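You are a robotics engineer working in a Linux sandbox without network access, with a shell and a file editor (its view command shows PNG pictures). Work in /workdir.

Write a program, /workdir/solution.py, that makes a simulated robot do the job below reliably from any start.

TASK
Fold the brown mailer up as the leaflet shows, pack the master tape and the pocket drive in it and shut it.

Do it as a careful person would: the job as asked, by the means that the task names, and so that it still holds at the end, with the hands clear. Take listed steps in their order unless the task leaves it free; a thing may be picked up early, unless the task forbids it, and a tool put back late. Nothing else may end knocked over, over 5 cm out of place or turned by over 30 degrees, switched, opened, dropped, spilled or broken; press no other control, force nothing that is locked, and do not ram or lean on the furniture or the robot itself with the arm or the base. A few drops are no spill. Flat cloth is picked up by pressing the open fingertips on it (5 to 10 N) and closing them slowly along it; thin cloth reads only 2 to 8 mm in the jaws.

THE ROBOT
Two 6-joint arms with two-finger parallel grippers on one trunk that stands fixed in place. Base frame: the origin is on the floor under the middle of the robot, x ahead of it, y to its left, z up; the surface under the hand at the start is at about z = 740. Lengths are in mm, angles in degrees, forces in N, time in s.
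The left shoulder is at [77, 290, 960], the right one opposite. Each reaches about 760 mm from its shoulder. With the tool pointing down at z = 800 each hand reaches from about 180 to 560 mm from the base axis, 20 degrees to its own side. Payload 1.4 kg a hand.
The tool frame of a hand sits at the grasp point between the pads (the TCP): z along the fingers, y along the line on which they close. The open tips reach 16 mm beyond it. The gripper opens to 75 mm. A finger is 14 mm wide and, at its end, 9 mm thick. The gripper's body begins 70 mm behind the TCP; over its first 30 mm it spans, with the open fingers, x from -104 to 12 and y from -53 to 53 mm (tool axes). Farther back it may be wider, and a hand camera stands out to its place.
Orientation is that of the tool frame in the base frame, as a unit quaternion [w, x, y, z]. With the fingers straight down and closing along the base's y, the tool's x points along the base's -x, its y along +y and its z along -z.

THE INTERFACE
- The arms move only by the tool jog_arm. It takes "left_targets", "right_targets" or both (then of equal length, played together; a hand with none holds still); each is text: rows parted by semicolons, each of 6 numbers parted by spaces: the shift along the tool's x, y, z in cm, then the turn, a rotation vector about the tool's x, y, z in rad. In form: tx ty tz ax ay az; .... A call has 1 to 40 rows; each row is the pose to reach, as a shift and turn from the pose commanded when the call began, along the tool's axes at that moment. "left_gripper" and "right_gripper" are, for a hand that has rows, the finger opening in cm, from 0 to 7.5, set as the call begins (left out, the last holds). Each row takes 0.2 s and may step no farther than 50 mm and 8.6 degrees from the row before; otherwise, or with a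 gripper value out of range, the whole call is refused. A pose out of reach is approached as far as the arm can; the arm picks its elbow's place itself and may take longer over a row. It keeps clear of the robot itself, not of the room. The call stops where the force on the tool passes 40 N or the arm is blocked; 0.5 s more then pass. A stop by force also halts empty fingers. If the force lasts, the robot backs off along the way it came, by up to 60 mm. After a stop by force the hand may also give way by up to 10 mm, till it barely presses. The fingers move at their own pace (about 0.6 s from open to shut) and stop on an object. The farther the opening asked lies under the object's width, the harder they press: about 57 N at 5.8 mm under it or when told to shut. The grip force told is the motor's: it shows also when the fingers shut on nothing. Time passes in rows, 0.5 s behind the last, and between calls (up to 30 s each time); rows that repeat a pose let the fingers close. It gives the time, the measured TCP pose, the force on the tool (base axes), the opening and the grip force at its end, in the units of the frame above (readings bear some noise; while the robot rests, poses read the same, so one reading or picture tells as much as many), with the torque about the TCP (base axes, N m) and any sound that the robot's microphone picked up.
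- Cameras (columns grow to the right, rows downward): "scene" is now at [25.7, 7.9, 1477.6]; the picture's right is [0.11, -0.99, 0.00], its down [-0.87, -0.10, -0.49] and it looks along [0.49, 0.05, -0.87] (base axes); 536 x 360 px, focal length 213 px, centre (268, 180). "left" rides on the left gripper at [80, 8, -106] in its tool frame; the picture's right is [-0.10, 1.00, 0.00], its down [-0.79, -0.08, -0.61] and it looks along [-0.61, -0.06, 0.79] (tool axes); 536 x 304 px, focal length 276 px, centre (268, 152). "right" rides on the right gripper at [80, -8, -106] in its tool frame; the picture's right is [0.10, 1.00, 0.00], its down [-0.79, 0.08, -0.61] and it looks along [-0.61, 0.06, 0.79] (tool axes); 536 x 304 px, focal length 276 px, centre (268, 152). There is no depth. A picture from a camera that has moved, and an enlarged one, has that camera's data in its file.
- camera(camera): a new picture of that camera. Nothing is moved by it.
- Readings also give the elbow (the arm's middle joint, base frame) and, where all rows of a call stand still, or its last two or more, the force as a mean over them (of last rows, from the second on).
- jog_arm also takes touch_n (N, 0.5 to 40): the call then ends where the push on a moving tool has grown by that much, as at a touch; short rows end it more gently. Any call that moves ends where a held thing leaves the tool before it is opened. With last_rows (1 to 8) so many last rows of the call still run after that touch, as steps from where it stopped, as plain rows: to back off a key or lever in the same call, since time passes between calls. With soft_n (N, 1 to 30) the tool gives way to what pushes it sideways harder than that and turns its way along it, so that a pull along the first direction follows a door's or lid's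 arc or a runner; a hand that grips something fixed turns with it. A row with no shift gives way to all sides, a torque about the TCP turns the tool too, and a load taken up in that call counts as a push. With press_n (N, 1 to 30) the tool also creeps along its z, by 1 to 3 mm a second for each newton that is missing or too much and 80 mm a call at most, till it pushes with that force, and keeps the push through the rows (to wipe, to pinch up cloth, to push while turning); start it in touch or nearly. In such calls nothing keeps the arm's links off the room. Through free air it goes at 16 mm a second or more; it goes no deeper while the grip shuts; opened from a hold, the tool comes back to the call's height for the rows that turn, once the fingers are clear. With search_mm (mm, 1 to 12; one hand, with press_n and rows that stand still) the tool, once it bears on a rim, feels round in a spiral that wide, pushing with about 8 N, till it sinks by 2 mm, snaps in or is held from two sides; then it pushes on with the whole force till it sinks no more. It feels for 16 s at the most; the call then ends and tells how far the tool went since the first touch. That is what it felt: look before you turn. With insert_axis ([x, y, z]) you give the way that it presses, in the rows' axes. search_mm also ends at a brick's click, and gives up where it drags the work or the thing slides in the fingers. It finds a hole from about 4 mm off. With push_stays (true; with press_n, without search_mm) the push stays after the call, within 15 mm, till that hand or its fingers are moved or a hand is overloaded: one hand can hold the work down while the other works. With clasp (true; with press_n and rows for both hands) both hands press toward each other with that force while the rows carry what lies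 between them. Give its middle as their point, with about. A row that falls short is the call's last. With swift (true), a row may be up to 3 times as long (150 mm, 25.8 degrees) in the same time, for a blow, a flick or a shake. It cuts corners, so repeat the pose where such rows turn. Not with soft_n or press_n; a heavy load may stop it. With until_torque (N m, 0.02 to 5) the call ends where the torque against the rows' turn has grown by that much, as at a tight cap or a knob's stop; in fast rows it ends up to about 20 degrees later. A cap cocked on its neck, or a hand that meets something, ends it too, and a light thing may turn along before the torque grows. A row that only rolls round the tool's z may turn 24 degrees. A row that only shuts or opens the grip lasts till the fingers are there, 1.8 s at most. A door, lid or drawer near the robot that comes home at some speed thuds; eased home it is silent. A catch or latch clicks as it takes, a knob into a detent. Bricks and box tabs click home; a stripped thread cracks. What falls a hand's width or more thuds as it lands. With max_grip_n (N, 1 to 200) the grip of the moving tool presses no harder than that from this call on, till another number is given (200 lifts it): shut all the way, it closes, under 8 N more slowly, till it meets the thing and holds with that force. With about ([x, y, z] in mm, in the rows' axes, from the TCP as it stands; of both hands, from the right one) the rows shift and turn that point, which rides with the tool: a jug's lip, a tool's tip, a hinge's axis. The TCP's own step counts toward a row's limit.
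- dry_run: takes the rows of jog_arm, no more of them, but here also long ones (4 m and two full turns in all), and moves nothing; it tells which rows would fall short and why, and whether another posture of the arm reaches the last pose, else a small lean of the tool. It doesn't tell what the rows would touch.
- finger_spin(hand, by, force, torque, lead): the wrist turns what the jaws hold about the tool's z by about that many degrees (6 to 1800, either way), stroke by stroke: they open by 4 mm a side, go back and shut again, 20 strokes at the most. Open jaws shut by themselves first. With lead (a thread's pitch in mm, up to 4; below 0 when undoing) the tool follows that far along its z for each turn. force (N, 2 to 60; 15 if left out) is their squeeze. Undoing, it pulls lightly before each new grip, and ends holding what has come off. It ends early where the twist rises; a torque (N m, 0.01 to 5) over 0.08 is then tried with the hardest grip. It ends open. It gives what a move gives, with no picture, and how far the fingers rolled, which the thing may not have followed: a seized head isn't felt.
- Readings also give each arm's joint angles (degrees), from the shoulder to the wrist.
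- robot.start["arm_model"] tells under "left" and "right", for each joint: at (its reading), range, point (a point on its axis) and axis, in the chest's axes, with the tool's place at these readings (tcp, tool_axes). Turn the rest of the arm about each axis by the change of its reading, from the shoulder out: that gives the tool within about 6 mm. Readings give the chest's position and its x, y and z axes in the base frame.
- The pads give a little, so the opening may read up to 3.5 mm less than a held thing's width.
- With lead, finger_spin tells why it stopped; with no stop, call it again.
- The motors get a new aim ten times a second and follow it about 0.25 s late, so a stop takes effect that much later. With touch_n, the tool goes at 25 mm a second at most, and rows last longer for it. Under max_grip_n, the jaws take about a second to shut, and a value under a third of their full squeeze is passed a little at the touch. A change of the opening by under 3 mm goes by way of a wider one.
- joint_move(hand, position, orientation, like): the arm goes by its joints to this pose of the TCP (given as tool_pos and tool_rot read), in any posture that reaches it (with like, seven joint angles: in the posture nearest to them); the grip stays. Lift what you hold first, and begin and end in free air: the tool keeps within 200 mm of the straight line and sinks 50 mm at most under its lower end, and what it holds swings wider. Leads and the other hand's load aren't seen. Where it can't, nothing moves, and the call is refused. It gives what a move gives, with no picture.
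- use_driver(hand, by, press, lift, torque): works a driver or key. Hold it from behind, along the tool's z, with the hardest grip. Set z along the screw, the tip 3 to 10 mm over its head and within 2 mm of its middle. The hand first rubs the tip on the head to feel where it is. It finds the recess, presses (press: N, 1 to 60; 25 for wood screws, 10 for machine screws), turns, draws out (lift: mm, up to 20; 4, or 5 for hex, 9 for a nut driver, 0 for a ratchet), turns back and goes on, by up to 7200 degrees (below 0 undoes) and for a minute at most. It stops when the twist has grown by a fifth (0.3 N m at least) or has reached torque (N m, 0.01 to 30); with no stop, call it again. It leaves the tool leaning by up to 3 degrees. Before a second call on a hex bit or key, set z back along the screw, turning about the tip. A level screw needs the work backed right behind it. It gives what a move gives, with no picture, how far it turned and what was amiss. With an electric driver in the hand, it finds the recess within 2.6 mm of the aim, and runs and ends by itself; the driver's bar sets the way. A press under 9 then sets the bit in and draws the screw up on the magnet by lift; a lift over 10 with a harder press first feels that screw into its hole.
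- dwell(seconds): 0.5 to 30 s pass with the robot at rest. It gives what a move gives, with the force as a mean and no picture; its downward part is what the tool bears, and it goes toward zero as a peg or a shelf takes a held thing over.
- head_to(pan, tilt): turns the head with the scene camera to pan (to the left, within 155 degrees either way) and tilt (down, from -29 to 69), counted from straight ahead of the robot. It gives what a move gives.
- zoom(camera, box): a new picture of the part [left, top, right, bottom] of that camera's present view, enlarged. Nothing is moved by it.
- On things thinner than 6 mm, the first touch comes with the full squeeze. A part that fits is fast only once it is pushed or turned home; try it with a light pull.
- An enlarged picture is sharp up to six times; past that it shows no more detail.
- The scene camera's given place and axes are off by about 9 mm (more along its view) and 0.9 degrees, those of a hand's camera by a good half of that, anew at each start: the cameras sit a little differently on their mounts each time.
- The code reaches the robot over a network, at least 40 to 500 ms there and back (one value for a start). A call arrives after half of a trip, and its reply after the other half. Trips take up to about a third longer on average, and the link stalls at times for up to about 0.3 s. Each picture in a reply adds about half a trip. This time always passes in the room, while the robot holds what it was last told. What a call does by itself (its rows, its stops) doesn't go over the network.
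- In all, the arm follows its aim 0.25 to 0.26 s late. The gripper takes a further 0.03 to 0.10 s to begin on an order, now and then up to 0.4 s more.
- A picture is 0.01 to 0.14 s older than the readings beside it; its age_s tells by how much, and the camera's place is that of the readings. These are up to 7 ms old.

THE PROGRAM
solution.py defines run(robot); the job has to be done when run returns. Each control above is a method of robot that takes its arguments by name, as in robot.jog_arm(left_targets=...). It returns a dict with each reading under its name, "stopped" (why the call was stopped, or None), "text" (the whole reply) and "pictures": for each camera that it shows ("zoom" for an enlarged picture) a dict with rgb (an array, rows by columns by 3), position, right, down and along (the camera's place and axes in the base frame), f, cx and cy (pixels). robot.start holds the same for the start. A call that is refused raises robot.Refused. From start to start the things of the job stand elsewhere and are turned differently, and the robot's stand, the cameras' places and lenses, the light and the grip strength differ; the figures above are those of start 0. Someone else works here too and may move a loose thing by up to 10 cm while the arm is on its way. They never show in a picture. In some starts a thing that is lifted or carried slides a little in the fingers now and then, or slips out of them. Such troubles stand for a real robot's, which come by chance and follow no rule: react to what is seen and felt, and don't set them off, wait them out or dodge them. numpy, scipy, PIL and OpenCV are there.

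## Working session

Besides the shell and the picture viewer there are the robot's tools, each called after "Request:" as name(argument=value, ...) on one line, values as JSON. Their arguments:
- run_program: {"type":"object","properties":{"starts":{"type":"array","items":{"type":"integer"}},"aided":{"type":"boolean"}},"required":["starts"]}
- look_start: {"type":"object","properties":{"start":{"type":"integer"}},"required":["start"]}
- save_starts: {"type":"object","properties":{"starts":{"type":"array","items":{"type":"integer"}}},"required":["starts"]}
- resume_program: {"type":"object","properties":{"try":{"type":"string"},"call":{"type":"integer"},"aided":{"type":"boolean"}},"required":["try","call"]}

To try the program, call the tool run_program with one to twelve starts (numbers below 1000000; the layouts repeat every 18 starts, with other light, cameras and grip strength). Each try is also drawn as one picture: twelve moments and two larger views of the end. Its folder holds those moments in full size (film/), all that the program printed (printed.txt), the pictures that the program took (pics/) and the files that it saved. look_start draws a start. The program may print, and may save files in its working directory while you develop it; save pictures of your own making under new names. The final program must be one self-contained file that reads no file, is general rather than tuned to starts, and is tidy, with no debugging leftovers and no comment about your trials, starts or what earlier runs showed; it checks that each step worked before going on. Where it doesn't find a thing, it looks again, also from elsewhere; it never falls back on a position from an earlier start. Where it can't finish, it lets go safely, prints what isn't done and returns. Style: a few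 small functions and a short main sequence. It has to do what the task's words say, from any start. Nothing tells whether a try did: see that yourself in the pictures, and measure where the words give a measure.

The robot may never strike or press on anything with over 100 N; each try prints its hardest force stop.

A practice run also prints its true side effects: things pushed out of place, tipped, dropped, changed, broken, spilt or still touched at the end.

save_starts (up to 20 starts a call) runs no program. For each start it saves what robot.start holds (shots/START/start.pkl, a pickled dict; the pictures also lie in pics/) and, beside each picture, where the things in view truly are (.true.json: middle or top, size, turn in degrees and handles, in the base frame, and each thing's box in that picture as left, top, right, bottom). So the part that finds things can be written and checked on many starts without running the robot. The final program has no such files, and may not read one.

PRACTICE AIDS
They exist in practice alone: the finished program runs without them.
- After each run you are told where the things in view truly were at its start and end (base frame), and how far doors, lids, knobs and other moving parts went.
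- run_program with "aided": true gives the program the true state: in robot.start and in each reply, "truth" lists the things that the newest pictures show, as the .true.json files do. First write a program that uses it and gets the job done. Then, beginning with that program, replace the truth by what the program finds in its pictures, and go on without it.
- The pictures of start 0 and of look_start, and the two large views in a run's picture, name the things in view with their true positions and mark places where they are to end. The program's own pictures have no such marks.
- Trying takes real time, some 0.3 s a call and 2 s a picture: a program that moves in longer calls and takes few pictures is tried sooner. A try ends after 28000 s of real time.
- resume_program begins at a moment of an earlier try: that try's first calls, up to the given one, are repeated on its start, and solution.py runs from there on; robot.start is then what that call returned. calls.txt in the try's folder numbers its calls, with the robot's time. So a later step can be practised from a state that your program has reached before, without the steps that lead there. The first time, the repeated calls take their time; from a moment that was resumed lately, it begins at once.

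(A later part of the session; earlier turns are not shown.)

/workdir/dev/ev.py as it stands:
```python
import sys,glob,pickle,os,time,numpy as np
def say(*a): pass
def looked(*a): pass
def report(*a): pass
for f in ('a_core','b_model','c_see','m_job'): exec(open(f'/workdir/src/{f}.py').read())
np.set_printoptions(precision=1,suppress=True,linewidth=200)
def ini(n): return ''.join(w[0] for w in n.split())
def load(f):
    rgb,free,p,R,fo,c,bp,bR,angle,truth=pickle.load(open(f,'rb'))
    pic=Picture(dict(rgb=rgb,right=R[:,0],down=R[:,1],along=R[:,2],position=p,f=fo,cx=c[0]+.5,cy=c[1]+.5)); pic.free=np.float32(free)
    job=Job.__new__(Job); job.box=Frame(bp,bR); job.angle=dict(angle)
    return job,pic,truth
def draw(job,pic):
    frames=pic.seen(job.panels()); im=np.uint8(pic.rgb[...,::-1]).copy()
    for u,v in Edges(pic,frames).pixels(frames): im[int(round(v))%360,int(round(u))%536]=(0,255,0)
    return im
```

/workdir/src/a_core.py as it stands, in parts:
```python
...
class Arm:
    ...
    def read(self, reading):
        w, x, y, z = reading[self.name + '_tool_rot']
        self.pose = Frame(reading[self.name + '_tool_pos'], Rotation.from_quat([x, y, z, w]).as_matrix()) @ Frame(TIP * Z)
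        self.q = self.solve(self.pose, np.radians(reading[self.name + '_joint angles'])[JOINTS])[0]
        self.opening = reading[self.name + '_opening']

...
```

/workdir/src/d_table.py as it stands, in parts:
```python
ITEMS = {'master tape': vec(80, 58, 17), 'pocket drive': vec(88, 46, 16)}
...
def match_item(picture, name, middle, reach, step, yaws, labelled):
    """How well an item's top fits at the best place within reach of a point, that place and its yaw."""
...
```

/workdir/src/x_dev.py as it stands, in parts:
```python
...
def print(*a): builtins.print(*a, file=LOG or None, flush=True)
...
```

```bash
cd /workdir; grep -n "def stroke" -A32 dev/src047/p_fold.py | head -60; grep -n "def grip" -A14 dev/src047/a_core.py;  for d in runs/047_*; do echo "== $d"; awk '/MARK ears/{p=1} /MARK tray/{p=0} p' $d/log.txt | grep -E "^(shut|jam|loaded|ease|stroke|  TEXT.*click)" | sed -E 's/ +/ /g; s/#[0-9]+ t=[0-9]+ box \[[^]]*\] [-0-9]+\/[0-9]\??//; s/ fw=[^ ]+ bw=[^ ]+//; s/[rl]ow=[0-9]+//; s/[rl]wt=//; s/[rl]iw=[0-9]+//; s/([0-9])\.[0-9]?([] ])/\1\2/g; s/LIMIT.*//; s/ +/ /g; s/\[ /[/g; s/ \]/]/g' | tr '\n' ';' ; echo; done | cut -c1-1200
```

```text
211:def stroke_down(job, side, squeeze, lean):
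212-    """Grips the double wall lightly and pushes down till the fingers slide, so that they drag the inner wall along."""
213-    R, clicks, x = hand(side, lean, 32), job.hands.clicks, job.now(side).p[0]
214-    job.hands.grip(side, 14)
215-    job.go(side, at((x, -10, 39), R))
216-    job.hands.grip(side, 0, squeeze)
217-    report(job, 'light', ' '.join(map(ini, side_parts(side))), side)
218-    for share in 1.7, 2.2, 2.8:
219-        if job.hands.clicks == clicks and job.now(side).p[2] > 25:
220-            job.go(side, at((x, -10, 32), R, -share * squeeze * Z), speed=30)
221-            report(job, 'stroke', ' '.join(map(ini, side_parts(side))), side)
222-    job.go(side, at(job.now(side).p, R))
223-
224-
225-def latch(job, side):
226-    """Squeezes the double wall shut, and strokes the inner wall down till its tab clicks into the slot."""
227-    names = ' '.join(map(ini, side_parts(side))) + ' fw bw'
228-    R, clicks = hand(side, 0, 32), job.hands.clicks
229-    job.go(side, *[at((side * 84, -10, 26), R, -6 * Z)] * 2, grip=46)
230-    job.go(side, at((side * 79, -10, job.now(side).p[2]), R))
231-    report(job, 'deep', names, side)
232-    for squeeze, lean in (6, 0), (7, 2), (6, -2), (8.5, 1), (5, 4), (8, -1):
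233-        if job.hands.clicks == clicks and job.hands.grip(side, 0) > 11:
234-            report(job, 'jam', names, side)
235-            job.go(side, at(job.now(side).p, R, 4 * Z), at(job.now(side).p, R))
236-        report(job, 'shut', names, side)
237-        if job.hands.clicks > clicks:
238-            break
239-        stroke_down(job, side, squeeze, lean)
240-
241-
242-def flatten_wing(job):
243-    """Pushes back the wing by which the back wall was raised, as it would stand in the side flap's way."""
252:    def grip(self, side, opening, force=200):
253-        """Opens or shuts the fingers while the hand stands still, and gives the opening that they come to."""
254-        self.note(self.robot.jog_arm(**{NAME[side] + '_targets': '0 0 0 0 0 0', NAME[side] + '_gripper': opening / 10}, max_grip_n=force))
255-        return self.arm[side].opening
256-
257-    def dwell(self, seconds):
258-        self.note(self.robot.dwell(seconds=seconds))
259-
260-    def recover(self):
261-        """Tells both arms anew where to be, in the base frame. They must be in free air."""
262-        for arm in self.arm.values() if self.lost else ():
263-            tcp = arm.sent @ Frame(-TIP * Z)
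264-            x, y, z, w = Rotation.from_matrix(tcp.R).as_quat().tolist()
265-            like = np.insert(np.degrees(arm.q), 2, 0).tolist()
266-            self.note(self.robot.joint_move(hand=arm.name, position=tcp.p.tolist(), orientation=[w, x, y, z], like=like))
== runs/047_start102
shut 68 R [80 -10 22] F [-0 1 -3] op 8.5;stroke 69 R [81 -11 34] F [-0 1 -12] op 8.5;stroke 69 R [81 -11 34] F [-0 1 -15] op 8.5;stroke 69 R [81 -12 34] F [-0 0 -19] op 8.5;shut 69 R [81 -11 33] F [0 0 0] op 8.5;stroke 70 R [79 -12 36] F [-0 1 -15] op 10.4;stroke 70 R [81 -14 26] F [1 -0 -13] op 10.6;stroke 70 R [81 -17 19] F [1 -2 -13] op 11.1;shut 70 R [81 -17 18] F [-0 -0 0] op 8.9;stroke 68 R [82 -18 28] F [0 0 -10] op 9.2;stroke 69 R [81 -22 22] F [1 -0 -10] op 9.1;shut 69 R [80 -23 22] F [0 1 -0] op 9.0; TEXT#218 heard: click;stroke 81 R [81 -10 34] F [-0 0 -16] op 9.7;shut 81 R [82 -11 32] F [0 -0 0] op 9.4;
== runs/047_start12
shut 68 R [79 -10 21] F [-0 1 -2] op 8.4;stroke 69 R [79 -15 32] F [-0 1 -12] op 8.6;stroke 69 R [81 -15 30] F [0 0 -14] op 8.6;stroke 69 R [82 -20 22] F [0 -1 -13] op 8.8;shut 69 R [81 -22 20] F [0 0 1] op 8.7;stroke 70 R [80 -9 37] F [-0 1 -15] op 9.4;stroke 70 R [81 -10 37] F [-0 1 -19] op 9.4;stroke 70 R [82 -11 36] F [-0 1 -23] op 9.0;shut 70 R [82 -10 36] F [-0 -0 0] op 8.6;stroke 69 R [80 -11 37] F [0 2 -14] op 8.9;stroke 69 R [79 -12 38] F [0 2 -17] op 8.9;stroke 70 R [79 -12 38] F [0 2 -21] op 8.8;shut 70 R [79 -12 37] F [0 0 0] op 8.8;stroke 69 R [80 -10 39] F [-0 2 -19] op 8.6;stroke 70 R [82 -12 37] F [-0 1 -23] op 8.6;stroke 77 R [83 -13 33] F [-0 0 -26] op 8.8;shut 78 R [81 -10 37] F [-0 0 -1] op 8.7; TEXT#242 heard: click;stroke 81 R [79 -11 35] F [-0 1 -11] op 11.5;shut 81 R [81 -11 34] F [0 0 0] op 10.9;shut 69 L [-77 -11 22] F [0 1 -2] op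 8.2;stroke 71 L [-74 -16 28] F [-0 1 -9] op 12.6;stroke 71 L [-75 -18 24] F [-1 -0 -9] op 12.6;shut 68 L [-76 -18 25] F [0 0 -1] op 8.3;stroke 70 L [-77 -17 29] F [0 1 -12] op 8.8;stroke 70 L [-76 -18 28] F [0 1 -16] op 8.8;stroke 70 L [-75 -19 28] F [0 1 -19] op 8.8;shut 71 L [-78 -17 30] F [1 1 -2] op 8.8;stroke 72 L [-76 -19 2
== runs/047_start30
shut 69 R [78 -10 20] F [-0 0 -1] op 8.2;stroke 69 R [77 -12 38] F [-0 2 -14] op 8.7;stroke 71 R [78 -11 37] F [-0 2 -17] op 8.8; TEXT#190 heard: click;stroke 80 R [78 -12 36] F [0 1 -20] op 9.2;shut 81 R [79 -11 36] F [0 0 0] op 9.2;shut 68 L [-77 -11 22] F [0 2 -3] op 8.2;stroke 69 L [-76 -15 28] F [-0 0 -8] op 8.8;stroke 69 L [-76 -17 24] F [-0 -0 -9] op 9.0;shut 69 L [-77 -17 25] F [0 1 -1] op 9.0;stroke 71 L [-76 -17 27] F [-0 1 -10] op 12.0;stroke 71 L [-74 -19 24] F [-1 0 -11] op 12.4;shut 69 L [-77 -17 26] F [0 0 -1] op 8.6; TEXT#269 heard: click;stroke 80 L [-76 -12 33] F [0 2 -12] op 10.6;shut 80 L [-77 -12 34] F [0 0 -0] op 10.2;
== runs/047_start48
shut 68 R [80 -10 20] F [-0 1 -2] op 8.7;stroke 76 R [79 -11 37] F [-0 2 -14] op 8.8;stroke 76 R [79 -11 37] F [-0 2 -17] op 8.8;stroke 76 R [80 -11 37] F [-0 1 -21] op 8.8;shut 76 R [79 -12 36] F [0 -0 0] op 8.8;stroke 78 R [79 -9 38] F [-0 1 -16] op 9.0;stroke 79 R [80 -9 38] F [-0 1 -20] op 9.0;stroke 80 R [82 -12 36] F [-0 1 -24] op 9.0; TEXT#214 heard: click;shut 80 R [81 -10 37] F [-0 -0 0] op 9.0;shut 68 L [-78 -9 20] F [0 0 -0] op 8.3;stroke 68 L [-75 -12 34] F [0 2 -13] op 8.9;stroke 68 L [-75 -12 35] F [0 3 -16] op 8.9;stroke 68 L [-75 -13 34] F [0 3 -19] op 8.9;shut 68 L [-77 -12 36] F [0 0 -1] op 8.8;stroke 70 L [-75 -11 35] F [1 3 -15] op 8.6;stroke 71 L [-75 -12 35] F [1 3 -19] op 8.6;stroke 72 L [-74 -13 34] F [1 3 -22] op 8.6;shut 73 L [-77 -11 36] F [0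 0 -1] op 8.6;stroke 70 L [-75 -13 36] F [0 3 -14] op 9.0;stroke 70 L [-75 -13 36] F [0 3 -17] op 9.0;stroke 72 L [-74 -14 35] F [0 3 -20] op 9.0;shut 71 L [-76 -14 37] F [0 1 -1] op 8.7;stroke 70 L [-74 -14 35] F [1 3 -18] op 8.6;stroke 70 L [-74 -14 33] F [1 3 -22] op 8.6;stroke 70 L [-74 -15 33] F [1 3 -27] op 8.6;shut 70 L [-77 -11 37] F [1 1 -2] op 8.5;stroke 70 L [-74 -5 42] F [2 3 -15] op 10.6;stroke 70 L [-73 
== runs/047_start66
shut 69 R [78 -10 21] F [-0 0 -1] op 8.2;stroke 70 R [78 -10 35] F [-0 1 -12] op 9.0;stroke 70 R [78 -13 27] F [0 -0 -11] op 9.2;stroke 70 R [79 -19 15] F [1 -2 -8] op 9.2;shut 70 R [78 -19 15] F [0 0 0] op 8.1;stroke 79 R [78 -15 31] F [0 0 -13] op 9.5; TEXT#191 heard: click;stroke 80 R [80 -15 31] F [0 0 -16] op 9.5;shut 80 R [80 -14 30] F [0 -0 0] op 10.0;shut 68 L [-78 -10 19] F [-0 0 -0] op 8.5;stroke 70 L [-77 -12 33] F [0 2 -12] op 8.4;stroke 70 L [-77 -12 33] F [0 2 -15] op 8.4;stroke 70 L [-76 -13 32] F [0 2 -18] op 8.4;shut 70 L [-78 -12 34] F [0 1 -1] op 8.4;stroke 70 L [-76 -11 34] F [0 2 -14] op 8.9;stroke 70 L [-76 -12 33] F [0 2 -17] op 8.9;stroke 70 L [-76 -13 31] F [0 2 -21] op 8.9;shut 71 L [-78 -11 35] F [1 1 -2] op 8.8; TEXT#269 heard: click;stroke 80 L [-77 -13 32] F [0 2 -11] op 9.6;shut 80 L [-78 -13 34] F [0 1 -1] op 9.7;
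== runs/047_start84
shut 68 R [78 -9 18] F [-0 0 -0] op 8.0; TEXT#188 heard: click;stroke 81 R [78 -11 32] F [0 0 -11] op 9.3;shut 81 R [78 -11 32] F [-0 0 -0] op 9.2;shut 68 L [-78 -9 21] F [0 1 -1] op 8.4; TEXT#223 heard: click;stroke 81 L [-77 -13 31] F [0 1 -10] op 9.7;shut 81 L [-79 -12 32] F [0 0 -0] op 9.6;
```

```bash
cd /workdir; grep -E "^(look|held|over|rest|flat)" runs/049_start16/log.txt | sed -E 's/ +/ /g' | grep -E "#(1[0-3][0-9]|19[0-9]|20[0-9]|27[0-9]|28[0-9]) " | sed -E 's/(fit [0-9.]+).*tilt [0-9]/\1/; s/ [rl][fb]e=[^ ]+//g' | cut -c1-200; ls runs/049_start16 | head -80 | tr '\n' ' '
```

```text
look #103 fit 0.98 fw=84(86) bw=9(9)
over #110 t=283 box [332 -7 742] -38/0 bw=10? l=10 llw=22 L [-92.8 -50.7 76. ] F [ 0.5 -0.4 -1.9] op 0.0 R [141.7 1.6 4.8] F [ -0.7 -0.4 -17.3] op 0.0
rest #111 t=286 box [332 -7 742] -38/0 bw=78 l=1 llw=15 L [-92.5 127.4 154.1] F [-1.5 -0.3 1.8] op 0.0 R [141.7 1.6 4.9] F [ -0.7 -0.4 -17.4] op 0.0
look #114 fit 0.98 fw=84(86) bw=79(78) llw=15(15)
look #126 fit 0.95 fw=85(86?) bw=74(75?) llw=15(15)
rest #135 t=340 box [376 26 742] -91/0 fw=91 bw=67 R [122.4 19. 90.2] F [ 1.4 -0.4 1.3] op 0.0 L [-46.9 -55.3 33.3] F [ 0.1 1.6 -16. ] op 2.2
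rest #139 t=356 box [377 27 742] -90/0 fw=92 bw=67 R [122. -16.8 81.5] F [ 1.5 -0.7 2.3] op 0.0 L [-47.1 -55. 33.3] F [ 0.2 1.5 -16. ] op 2.2
look #191 fit 0.95 fw=86(86?) bw=66(66?) llw=10(11)
held #196 t=483 box [393 25 742] -90/0 fw=86 bw=92 l=-2 L [-50.9 53.3 87.4] F [ -0.9 1.2 -15. ] op 2.2 LIMIT {'left': (1, [3, 43, 50, 88, 34, -70])}
look #197 fit 0.97 fw=85(86) bw=92(92) llw=10(-0)
look #204 fit 0.98 fw=85(86) bw=92(92) row=12(13?) llw=10(0)
look #275 fit 0.97 fw=85(86?) bw=91(91?) row=88(90) rwt=89(80) riw=90(99?) llw=6(7)
held #280 t=605 box [391 24 742] -91/0 fw=86 bw=91 l=-0 R [60. 52.7 94.1] F [ -0.4 -0.9 -15.2] op 2.4
look #281 fit 0.96 fw=85(86) bw=92(91) row=89(90) rwt=90(80) riw=90(99)
look #288 fit 0.96 fw=85(86) bw=92(91) row=88(90) rwt=90(80) riw=90(99) low=13(13?)
calls.txt film film.png item036.pkl item048.pkl item057.pkl log.txt look034.pkl look034.png look046.pkl look046.png look055.pkl look055.png look064.pkl look064.png look075.pkl look075.png look085.pkl look085.png look089.pkl look089.png look096.pkl look096.png look103.pkl look103.png look114.pkl look114.png look126.pkl look126.png look145.pkl look145.png look164.pkl look164.png look179.pkl look179.png look191.pkl look191.png look197.pkl look197.png look204.pkl look204.png look275.pkl look275.png look281.pkl look281.png look288.pkl look288.png look388.pkl look388.png look400.pkl look400.png look406.pkl look406.png look411.pkl look411.png look505.pkl look505.png look511.pkl look511.png look523.pkl look523.png look529.pkl look529.png look544.pkl look544.png look550.pkl look550.png look562.pkl look562.png marks.pkl pics printed.txt scene034.pkl solution.py table.pkl 
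```

```bash
cd /workdir; cat > /tmp/pk1.py <<'E'
exec(open('/workdir/dev/ev.py').read())
for f in ('d_table',): exec(open(f'/workdir/src/{f}.py').read())
ims=[]
for s,n,name,lev in (('1',333,'master tape',3),('8',332,'master tape',3),('0',326,'master tape',3),('15',391,'master tape',3),('0',341,'master tape',3),('0',342,'pocket drive',20),('0',357,'pocket drive',20),('8',348,'pocket drive',20),('1',349,'pocket drive',20)):
    job,pic,truth=load(f'/workdir/runs/049_start{s}/item{n}.pkl'); o=[]
    for lab in (True,False):
        _,top,yaw=match_item(pic,name,job.box(lev*Z)+ITEMS[name]*Z,40,4,range(0,360,10),lab)
        sc,top,yaw=match_item(pic,name,top,6,1,yaw+np.arange(-12,13,1.5),lab); o.append(round(float(sc),2))
    print(s,n,name,o); ims.append(cv2.resize(np.uint8(pic.rgb[...,::-1]),None,fx=.8,fy=.8))
cv2.imwrite('/workdir/pics/s.png',np.vstack([np.hstack(ims[i:i+3]) for i in range(0,len(ims),3)]))
E
python3 /tmp/pk1.py
```

```text
1 333 master tape [0.55, 0.28]
8 332 master tape [0.59, 0.29]
0 326 master tape [0.39, 0.32]
15 391 master tape [0.44, 0.29]
0 341 master tape [0.69, 0.32]
0 342 pocket drive [0.15, 0.05]
0 357 pocket drive [0.57, 0.31]
8 348 pocket drive [0.7, 0.44]
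1 349 pocket drive [0.71, 0.46]
```

View /workdir/pics/s.png

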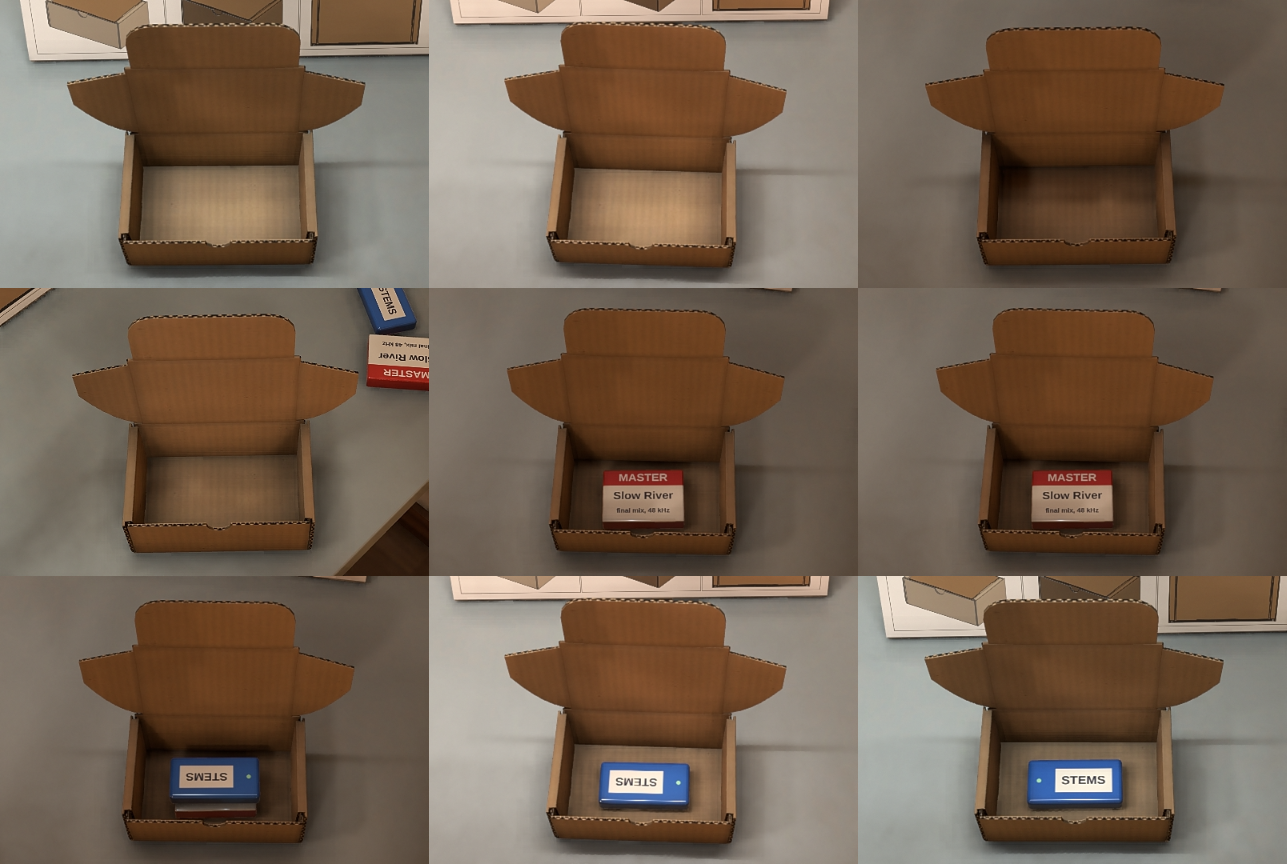

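```bash
cd /workdir; ls src dev; wc -l src/*.py
```

```text
dev:
build.sh
e1.py
e10.py
e2.py
e3.py
e4.py
e5.py
e6.py
e7.py
e8.py
e9.py
ev.py
kin.py
log.sh
m1.py
m10.py
m11.py
m12.py
m13.py
m14.py
m15.py
m16.py
m17.py
m18.py
m2.py
m3.py
m4.py
m5.py
m6.py
m7.py
m8.py
m9.py
mk.sh
model.py
mot.py
names.py
pk.py
sheet.py
src047
src_v1
t1.py
t2.py
t3.py
t4.py
t5.py
t6.py
tb.py
top.py
true_poses.json
v.py
v1.py
v2.py
v3.py
v4.py
v5.py
v6.py
v7.py
v8.py
v9.py
vh.py

src:
a_core.py
b_model.py
c_see.py
d_table.py
m_job.py
n_step.py
o_place.py
o_things.py
p_fold.py
p_lid.py
x_dev.py
  280 src/a_core.py
   96 src/b_model.py
  160 src/c_see.py
  108 src/d_table.py
  263 src/m_job.py
   62 src/n_step.py
   86 src/o_place.py
  178 src/o_things.py
  258 src/p_fold.py
  124 src/p_lid.py
  113 src/x_dev.py
 1728 total
```

```bash
cd /workdir; cat src/a_core.py
```

```text
"""Fold the brown mailer, pack the master tape and the pocket drive, and shut it.

Lengths are in mm, angles in degrees and forces in N. The mailer's frame has its origin on the table
under the middle of its floor, X along its length, Y toward the lid and Z up. A side is +1 (right) or -1.
"""
import re
from contextlib import suppress

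import cv2
import numpy as np
from scipy.spatial.transform import Rotation

X, Y, Z = np.eye(3)
NAME = {1: 'right', -1: 'left'}
STIFFNESS = np.array([80, 80, 80, 10, 10, 10.])  # of the joints, N m per rad
FLEX = .055  # a loaded link gives way by this share of its joint's trail, and the readings don't show it
CUBE = np.mgrid[-1:2:2, -1:2:2, -1:2:2].reshape(3, -1).T
JOINTS = [0, 1, 3, 4, 5, 6]  # the third of the seven readings is no real joint
TIP = 16.  # the fingertips lie this far beyond the TCP


class Failed(Exception):
    """A step did not work and can't be put right."""


def vec(*values):
    return np.array(values, float)


def turn(axis, degrees=None):
    """The rotation about an axis, or the one given by a rotation vector in rad."""
    axis = np.asarray(axis, float)
    return cv2.Rodrigues(axis if degrees is None else axis * np.radians(degrees))[0]


def rotvec(R):
    return Rotation.from_matrix(R).as_rotvec()


def wrap(degrees):
    return (degrees + 180) % 360 - 180


def sin(degrees):
    return np.sin(np.radians(degrees))


def cos(degrees):
    return np.cos(np.radians(degrees))


def hand(side, out=0, near=0, roll=0):
    """A hand pointing down with its camera toward the mailer's front, then rolled (camera outward)
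    and leant outward and toward the front."""
    lean = turn(np.radians([near, side * out, 0]))
    return lean @ turn(Z, side * roll) @ np.array([-Y, -X, -Z]).T


class Frame:
    """A place and a rotation."""

    def __init__(self, p=(0, 0, 0), R=np.eye(3)):
        self.p, self.R = np.array(p, float), np.array(R, float)

    def __call__(self, points):
        return np.asarray(points, float) @ self.R.T + self.p

    def __matmul__(self, other):
        return Frame(self(other.p), self.R @ other.R)

    def inverse(self):
        return Frame(-self.R.T @ self.p, self.R.T)

    def toward(self, other, share):
        return Frame(self.p + (other.p - self.p) * share, self.R @ turn(rotvec(self.R.T @ other.R) * share))

    def gap(self, other):
        return np.linalg.norm(self.p - other.p), np.degrees(np.linalg.norm(rotvec(self.R.T @ other.R)))

    @property
    def yaw(self):
        return np.degrees(np.arctan2(self.R[1, 0], self.R[0, 0]))


class Arm:
    """One arm's kinematics. Its poses are those of the point between the fingertips."""

    def __init__(self, side, reading, model):
        self.side, self.name = side, NAME[side]
        chest = Frame(reading['chest position'], np.array(reading['chest axes']).T)
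        self.at = np.radians(model['at'])[JOINTS]
        self.limits = np.radians(np.add(model['range'], (.5, -.5)))[JOINTS].T
        self.limits[0, 2] = np.radians(25)  # a straight elbow might flip over
        self.points = chest(model['point'])[JOINTS]
        axes = (np.array(model['axis']) @ chest.R.T)[JOINTS]
        self.axes = axes / np.linalg.norm(axes, axis=1)[:, None]
        tool = Rotation.from_matrix(np.array(model['tool_axes']).T).as_matrix()
        self.home = chest @ Frame(model['tcp'], tool) @ Frame(TIP * Z)
        self.offset = np.zeros(6)  # from the joints' readings to their true angles
        self.shift = np.zeros(3)  # from where the arm is told to stand to where it does
        self.mount = Frame()  # from where the hand's camera is told to sit to where it does
        self.read(reading)
        self.settle()

    def read(self, reading):
        w, x, y, z = reading[self.name + '_tool_rot']
        self.pose = Frame(reading[self.name + '_tool_pos'], Rotation.from_quat([x, y, z, w]).as_matrix()) @ Frame(TIP * Z)
        self.q = self.solve(self.pose, np.radians(reading[self.name + '_joint angles'])[JOINTS])[0]
        self.opening = reading[self.name + '_opening']

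    def settle(self):
        """Takes the present pose as what the motors were last told."""
        self.sent = self.pose
        self.aim, self.push = self.true_pose(), np.zeros(3)

    def links(self, q):
        """The pose at these joint angles, and a point and the axis of each joint."""
        link, points, axes = Frame(), [], []
        for point, axis, angle in zip(self.points, self.axes, q - self.at):
            points.append(link(point))
            axes.append(link.R @ axis)
            R = turn(axis * angle)
            link = link @ Frame(point - R @ point, R)
        return link @ self.home, np.array(points), np.array(axes)

    def forward(self, q):
        """The pose and the Jacobian at these joint angles."""
        pose, points, axes = self.links(q)
        return pose, np.vstack([np.cross(axes, pose.p - points).T, axes.T])

    def solve(self, pose, q):
        """The joint angles near q for a pose, and by how much they miss it. At a joint's limit the hand's rotation gives way first."""
        weight = vec(1, 1, 1, 40, 40, 40)
        for _ in range(40):
            now, J = self.forward(q)
            miss, J = weight * np.r_[pose.p - now.p, rotvec(pose.R @ now.R.T)], J * weight[:, None]
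            for _ in range(2):
                step = np.linalg.solve(J.T @ J + (4 + 20 * np.linalg.norm(miss)) * np.eye(6), J.T @ miss)
                J = J * ~((q <= self.limits[0]) & (step < 0) | (q >= self.limits[1]) & (step > 0))
            q = np.clip(q + step, *self.limits)
            if np.abs(step).max() < 1e-4:
                break
        return q, np.linalg.norm(miss)

    def loaded(self, pose, push, q):
        """What to tell the soft joints so that they push with a force at a true pose."""
        q, miss = self.solve(Frame(-self.shift) @ pose, q)
        trail = self.forward(q)[1][:3].T @ push / 1000 / STIFFNESS
        return self.links(np.clip(q - self.offset + (1 + FLEX) * trail, *self.limits))[0], q, miss

    def trail(self):
        return self.solve(self.sent, self.q)[0] - self.q

    def force(self):
        """The force with which the fingertips push, from how far the joints trail."""
        weight = vec(1, 1, 1, 6, 6, 6)
        lever = self.forward(self.q)[1][:3].T * weight[:, None] / 1000
        return np.linalg.lstsq(lever, STIFFNESS * self.trail() * weight, rcond=None)[0]

    def true_pose(self):
        return Frame(self.shift) @ self.links(self.q + self.offset - FLEX * self.trail())[0]

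    def fingers(self):
        """Points whose hulls cover the fingers and the palm."""
        pose = self.true_pose()
        corners = (7, -6, 8), (7, 8, 8), (-12, -6, 6), (-12, 8, 6), (16, -6, -75), (16, 32, -75), (-70, -6, -60), (-70, 32, -60)
        return [pose([(x, side * (self.opening / 2 + y), z) for x, y, z in corners]) for side in NAME] \
            + [pose((-45, 0, -88) + CUBE * (60, 75, 12))]

    def parts(self):
        """Points whose hulls cover the whole arm."""
        pose, joints = self.true_pose(), self.links(self.q + self.offset)[1] + self.shift
        rods = [(joints[1], joints[2], 48), (joints[2], joints[3], 40), (joints[3], joints[4], 48),
                (joints[4], pose((-44, 0, -120)), 36), (pose((0, 0, -135)), pose((85, 0, -128)), 18)]
        return self.fingers() + [np.r_[a + CUBE * radius, b + CUBE * radius] for a, b, radius in rods]


def at(point, R, push=(0, 0, 0)):
    """A waypoint: where the fingertips go, how the hand stands and with what force it pushes."""
    return Frame(point, R), np.array(push, float)


class Hands:
    """Moves both arms along waypoints."""

    def __init__(self, robot):
        self.robot = robot
        self.arm = {side: Arm(side, robot.start, robot.start['arm_model'][name]) for side, name in NAME.items()}
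        self.clicks = 0
        self.lost = True  # whether the motors' aim may differ from what they were last told

    def note(self, reply):
        if 'left_tool_pos' in reply:
            for arm in self.arm.values():
                arm.read(reply)
        self.clicks += 'click' in reply['text']
        return reply

    def plan(self, arm, way, frame, speed):
        """Rows (told pose, meant pose, force) through the waypoints."""
        rows, q, last, last_push, told = [], arm.q, arm.aim, arm.push, arm.sent
        for pose, push in way:
            pose, push = frame @ pose, frame.R @ push
            shift, angle = last.gap(pose)
            count = max(shift / (speed / 5), angle / 6.5, np.linalg.norm(push - last_push) / 5, .1)
            for share in np.linspace(0, 1, int(np.ceil(count)) + 1)[1:]:
                meant, force = last.toward(pose, share), last_push + (push - last_push) * share
                before, (target, q, miss) = q, arm.loaded(meant, force, q)
                self.check(arm, q, miss)
                shift, angle = told.gap(target)
                parts = int(max(shift / 42, angle / 8, np.abs(q - before).max() / .16)) + 1
                rows += [(told.toward(target, (i + 1) / parts), meant, force) for i in range(parts)]
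                told = target
            last, last_push = pose, push
        return rows

    def check(self, arm, q, miss):
        if miss > 25:
            raise Failed('a pose is out of reach of the %s hand' % arm.name)

    def move(self, ways, frame=Frame(), speed=100, grip=None):
        """Takes the hands through their waypoints together."""
        rows = {side: self.plan(self.arm[side], way, frame, speed) for side, way in ways.items()}
        count = max(len(r) for r in rows.values())
        rows = {side: [r[i * len(r) // count] for i in range(count)] for side, r in rows.items()}
        first, lack = 0, 0
        while first < count:
            reply = self.jog({side: own[first:first + 40] for side, own in rows.items()}, grip)
            short = re.search(r'row (\d+):.*short by ([\d.]+) mm', reply['text'])  # such a row is its call's last
            last = min(count, first + (int(short[1]) if short else 40))
            for side, own in rows.items():
                arm = self.arm[side]
                arm.sent, arm.aim, arm.push = own[last - 1]
            if reply['stopped']:
                return self.go_on(reply['stopped'], {side: own[first:] for side, own in rows.items()}, speed)
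            first, lack = last, lack + (float(short[2]) + 1 if short else 0)
            self.lost |= lack > 0
            if lack > 20 and first < count:
                raise Failed('a move fell short')

    def jog(self, rows, grip):
        call = {}
        for side, own in rows.items():
            arm = self.arm[side]
            steps = [(arm.sent @ Frame(-TIP * Z)).inverse() @ row[0] @ Frame(-TIP * Z) for row in own]
            call[arm.name + '_targets'] = '; '.join('%.3f %.3f %.3f %.5f %.5f %.5f' % (*s.p / 10, *rotvec(s.R)) for s in steps)
            if grip is not None:
                call[arm.name + '_gripper'] = grip / 10
        return self.note(self.robot.jog_arm(**call))

    def go_on(self, why, rows, speed):
        """After a stop both arms go slack. A move that stopped only because card slid from the fingers is taken up again."""
        ways = {side: [(arm.aim, arm.push)] for side, arm in self.arm.items()}
        for arm in self.arm.values():
            arm.settle()
        self.lost = True
        row = re.search(r'row (\d+).*left the tool', why)
        if not row:
            raise Failed('a move was stopped')
        self.move({**ways, **{side: [r[1:] for r in own[int(row[1]) - 1:]] for side, own in rows.items()}}, speed=speed)

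    def grip(self, side, opening, force=200):
        """Opens or shuts the fingers while the hand stands still, and gives the opening that they come to."""
        reply = self.note(self.robot.jog_arm(**{NAME[side] + '_targets': '0 0 0 0 0 0', NAME[side] + '_gripper': opening / 10}, max_grip_n=force))
        if reply['stopped']:
            self.go_on(reply['stopped'], {}, 100)
        return self.arm[side].opening

    def dwell(self, seconds):
        self.note(self.robot.dwell(seconds=seconds))

    def recover(self):
        """Tells both arms anew where to be, in the base frame. They must be in free air."""
        for arm in self.arm.values() if self.lost else ():
            tcp = arm.sent @ Frame(-TIP * Z)
            x, y, z, w = Rotation.from_matrix(tcp.R).as_quat().tolist()
            like = np.insert(np.degrees(arm.q), 2, 0).tolist()
            with suppress(self.robot.Refused):
                self.note(self.robot.joint_move(hand=arm.name, position=tcp.p.tolist(), orientation=[w, x, y, z], like=like))
        self.lost = False
```

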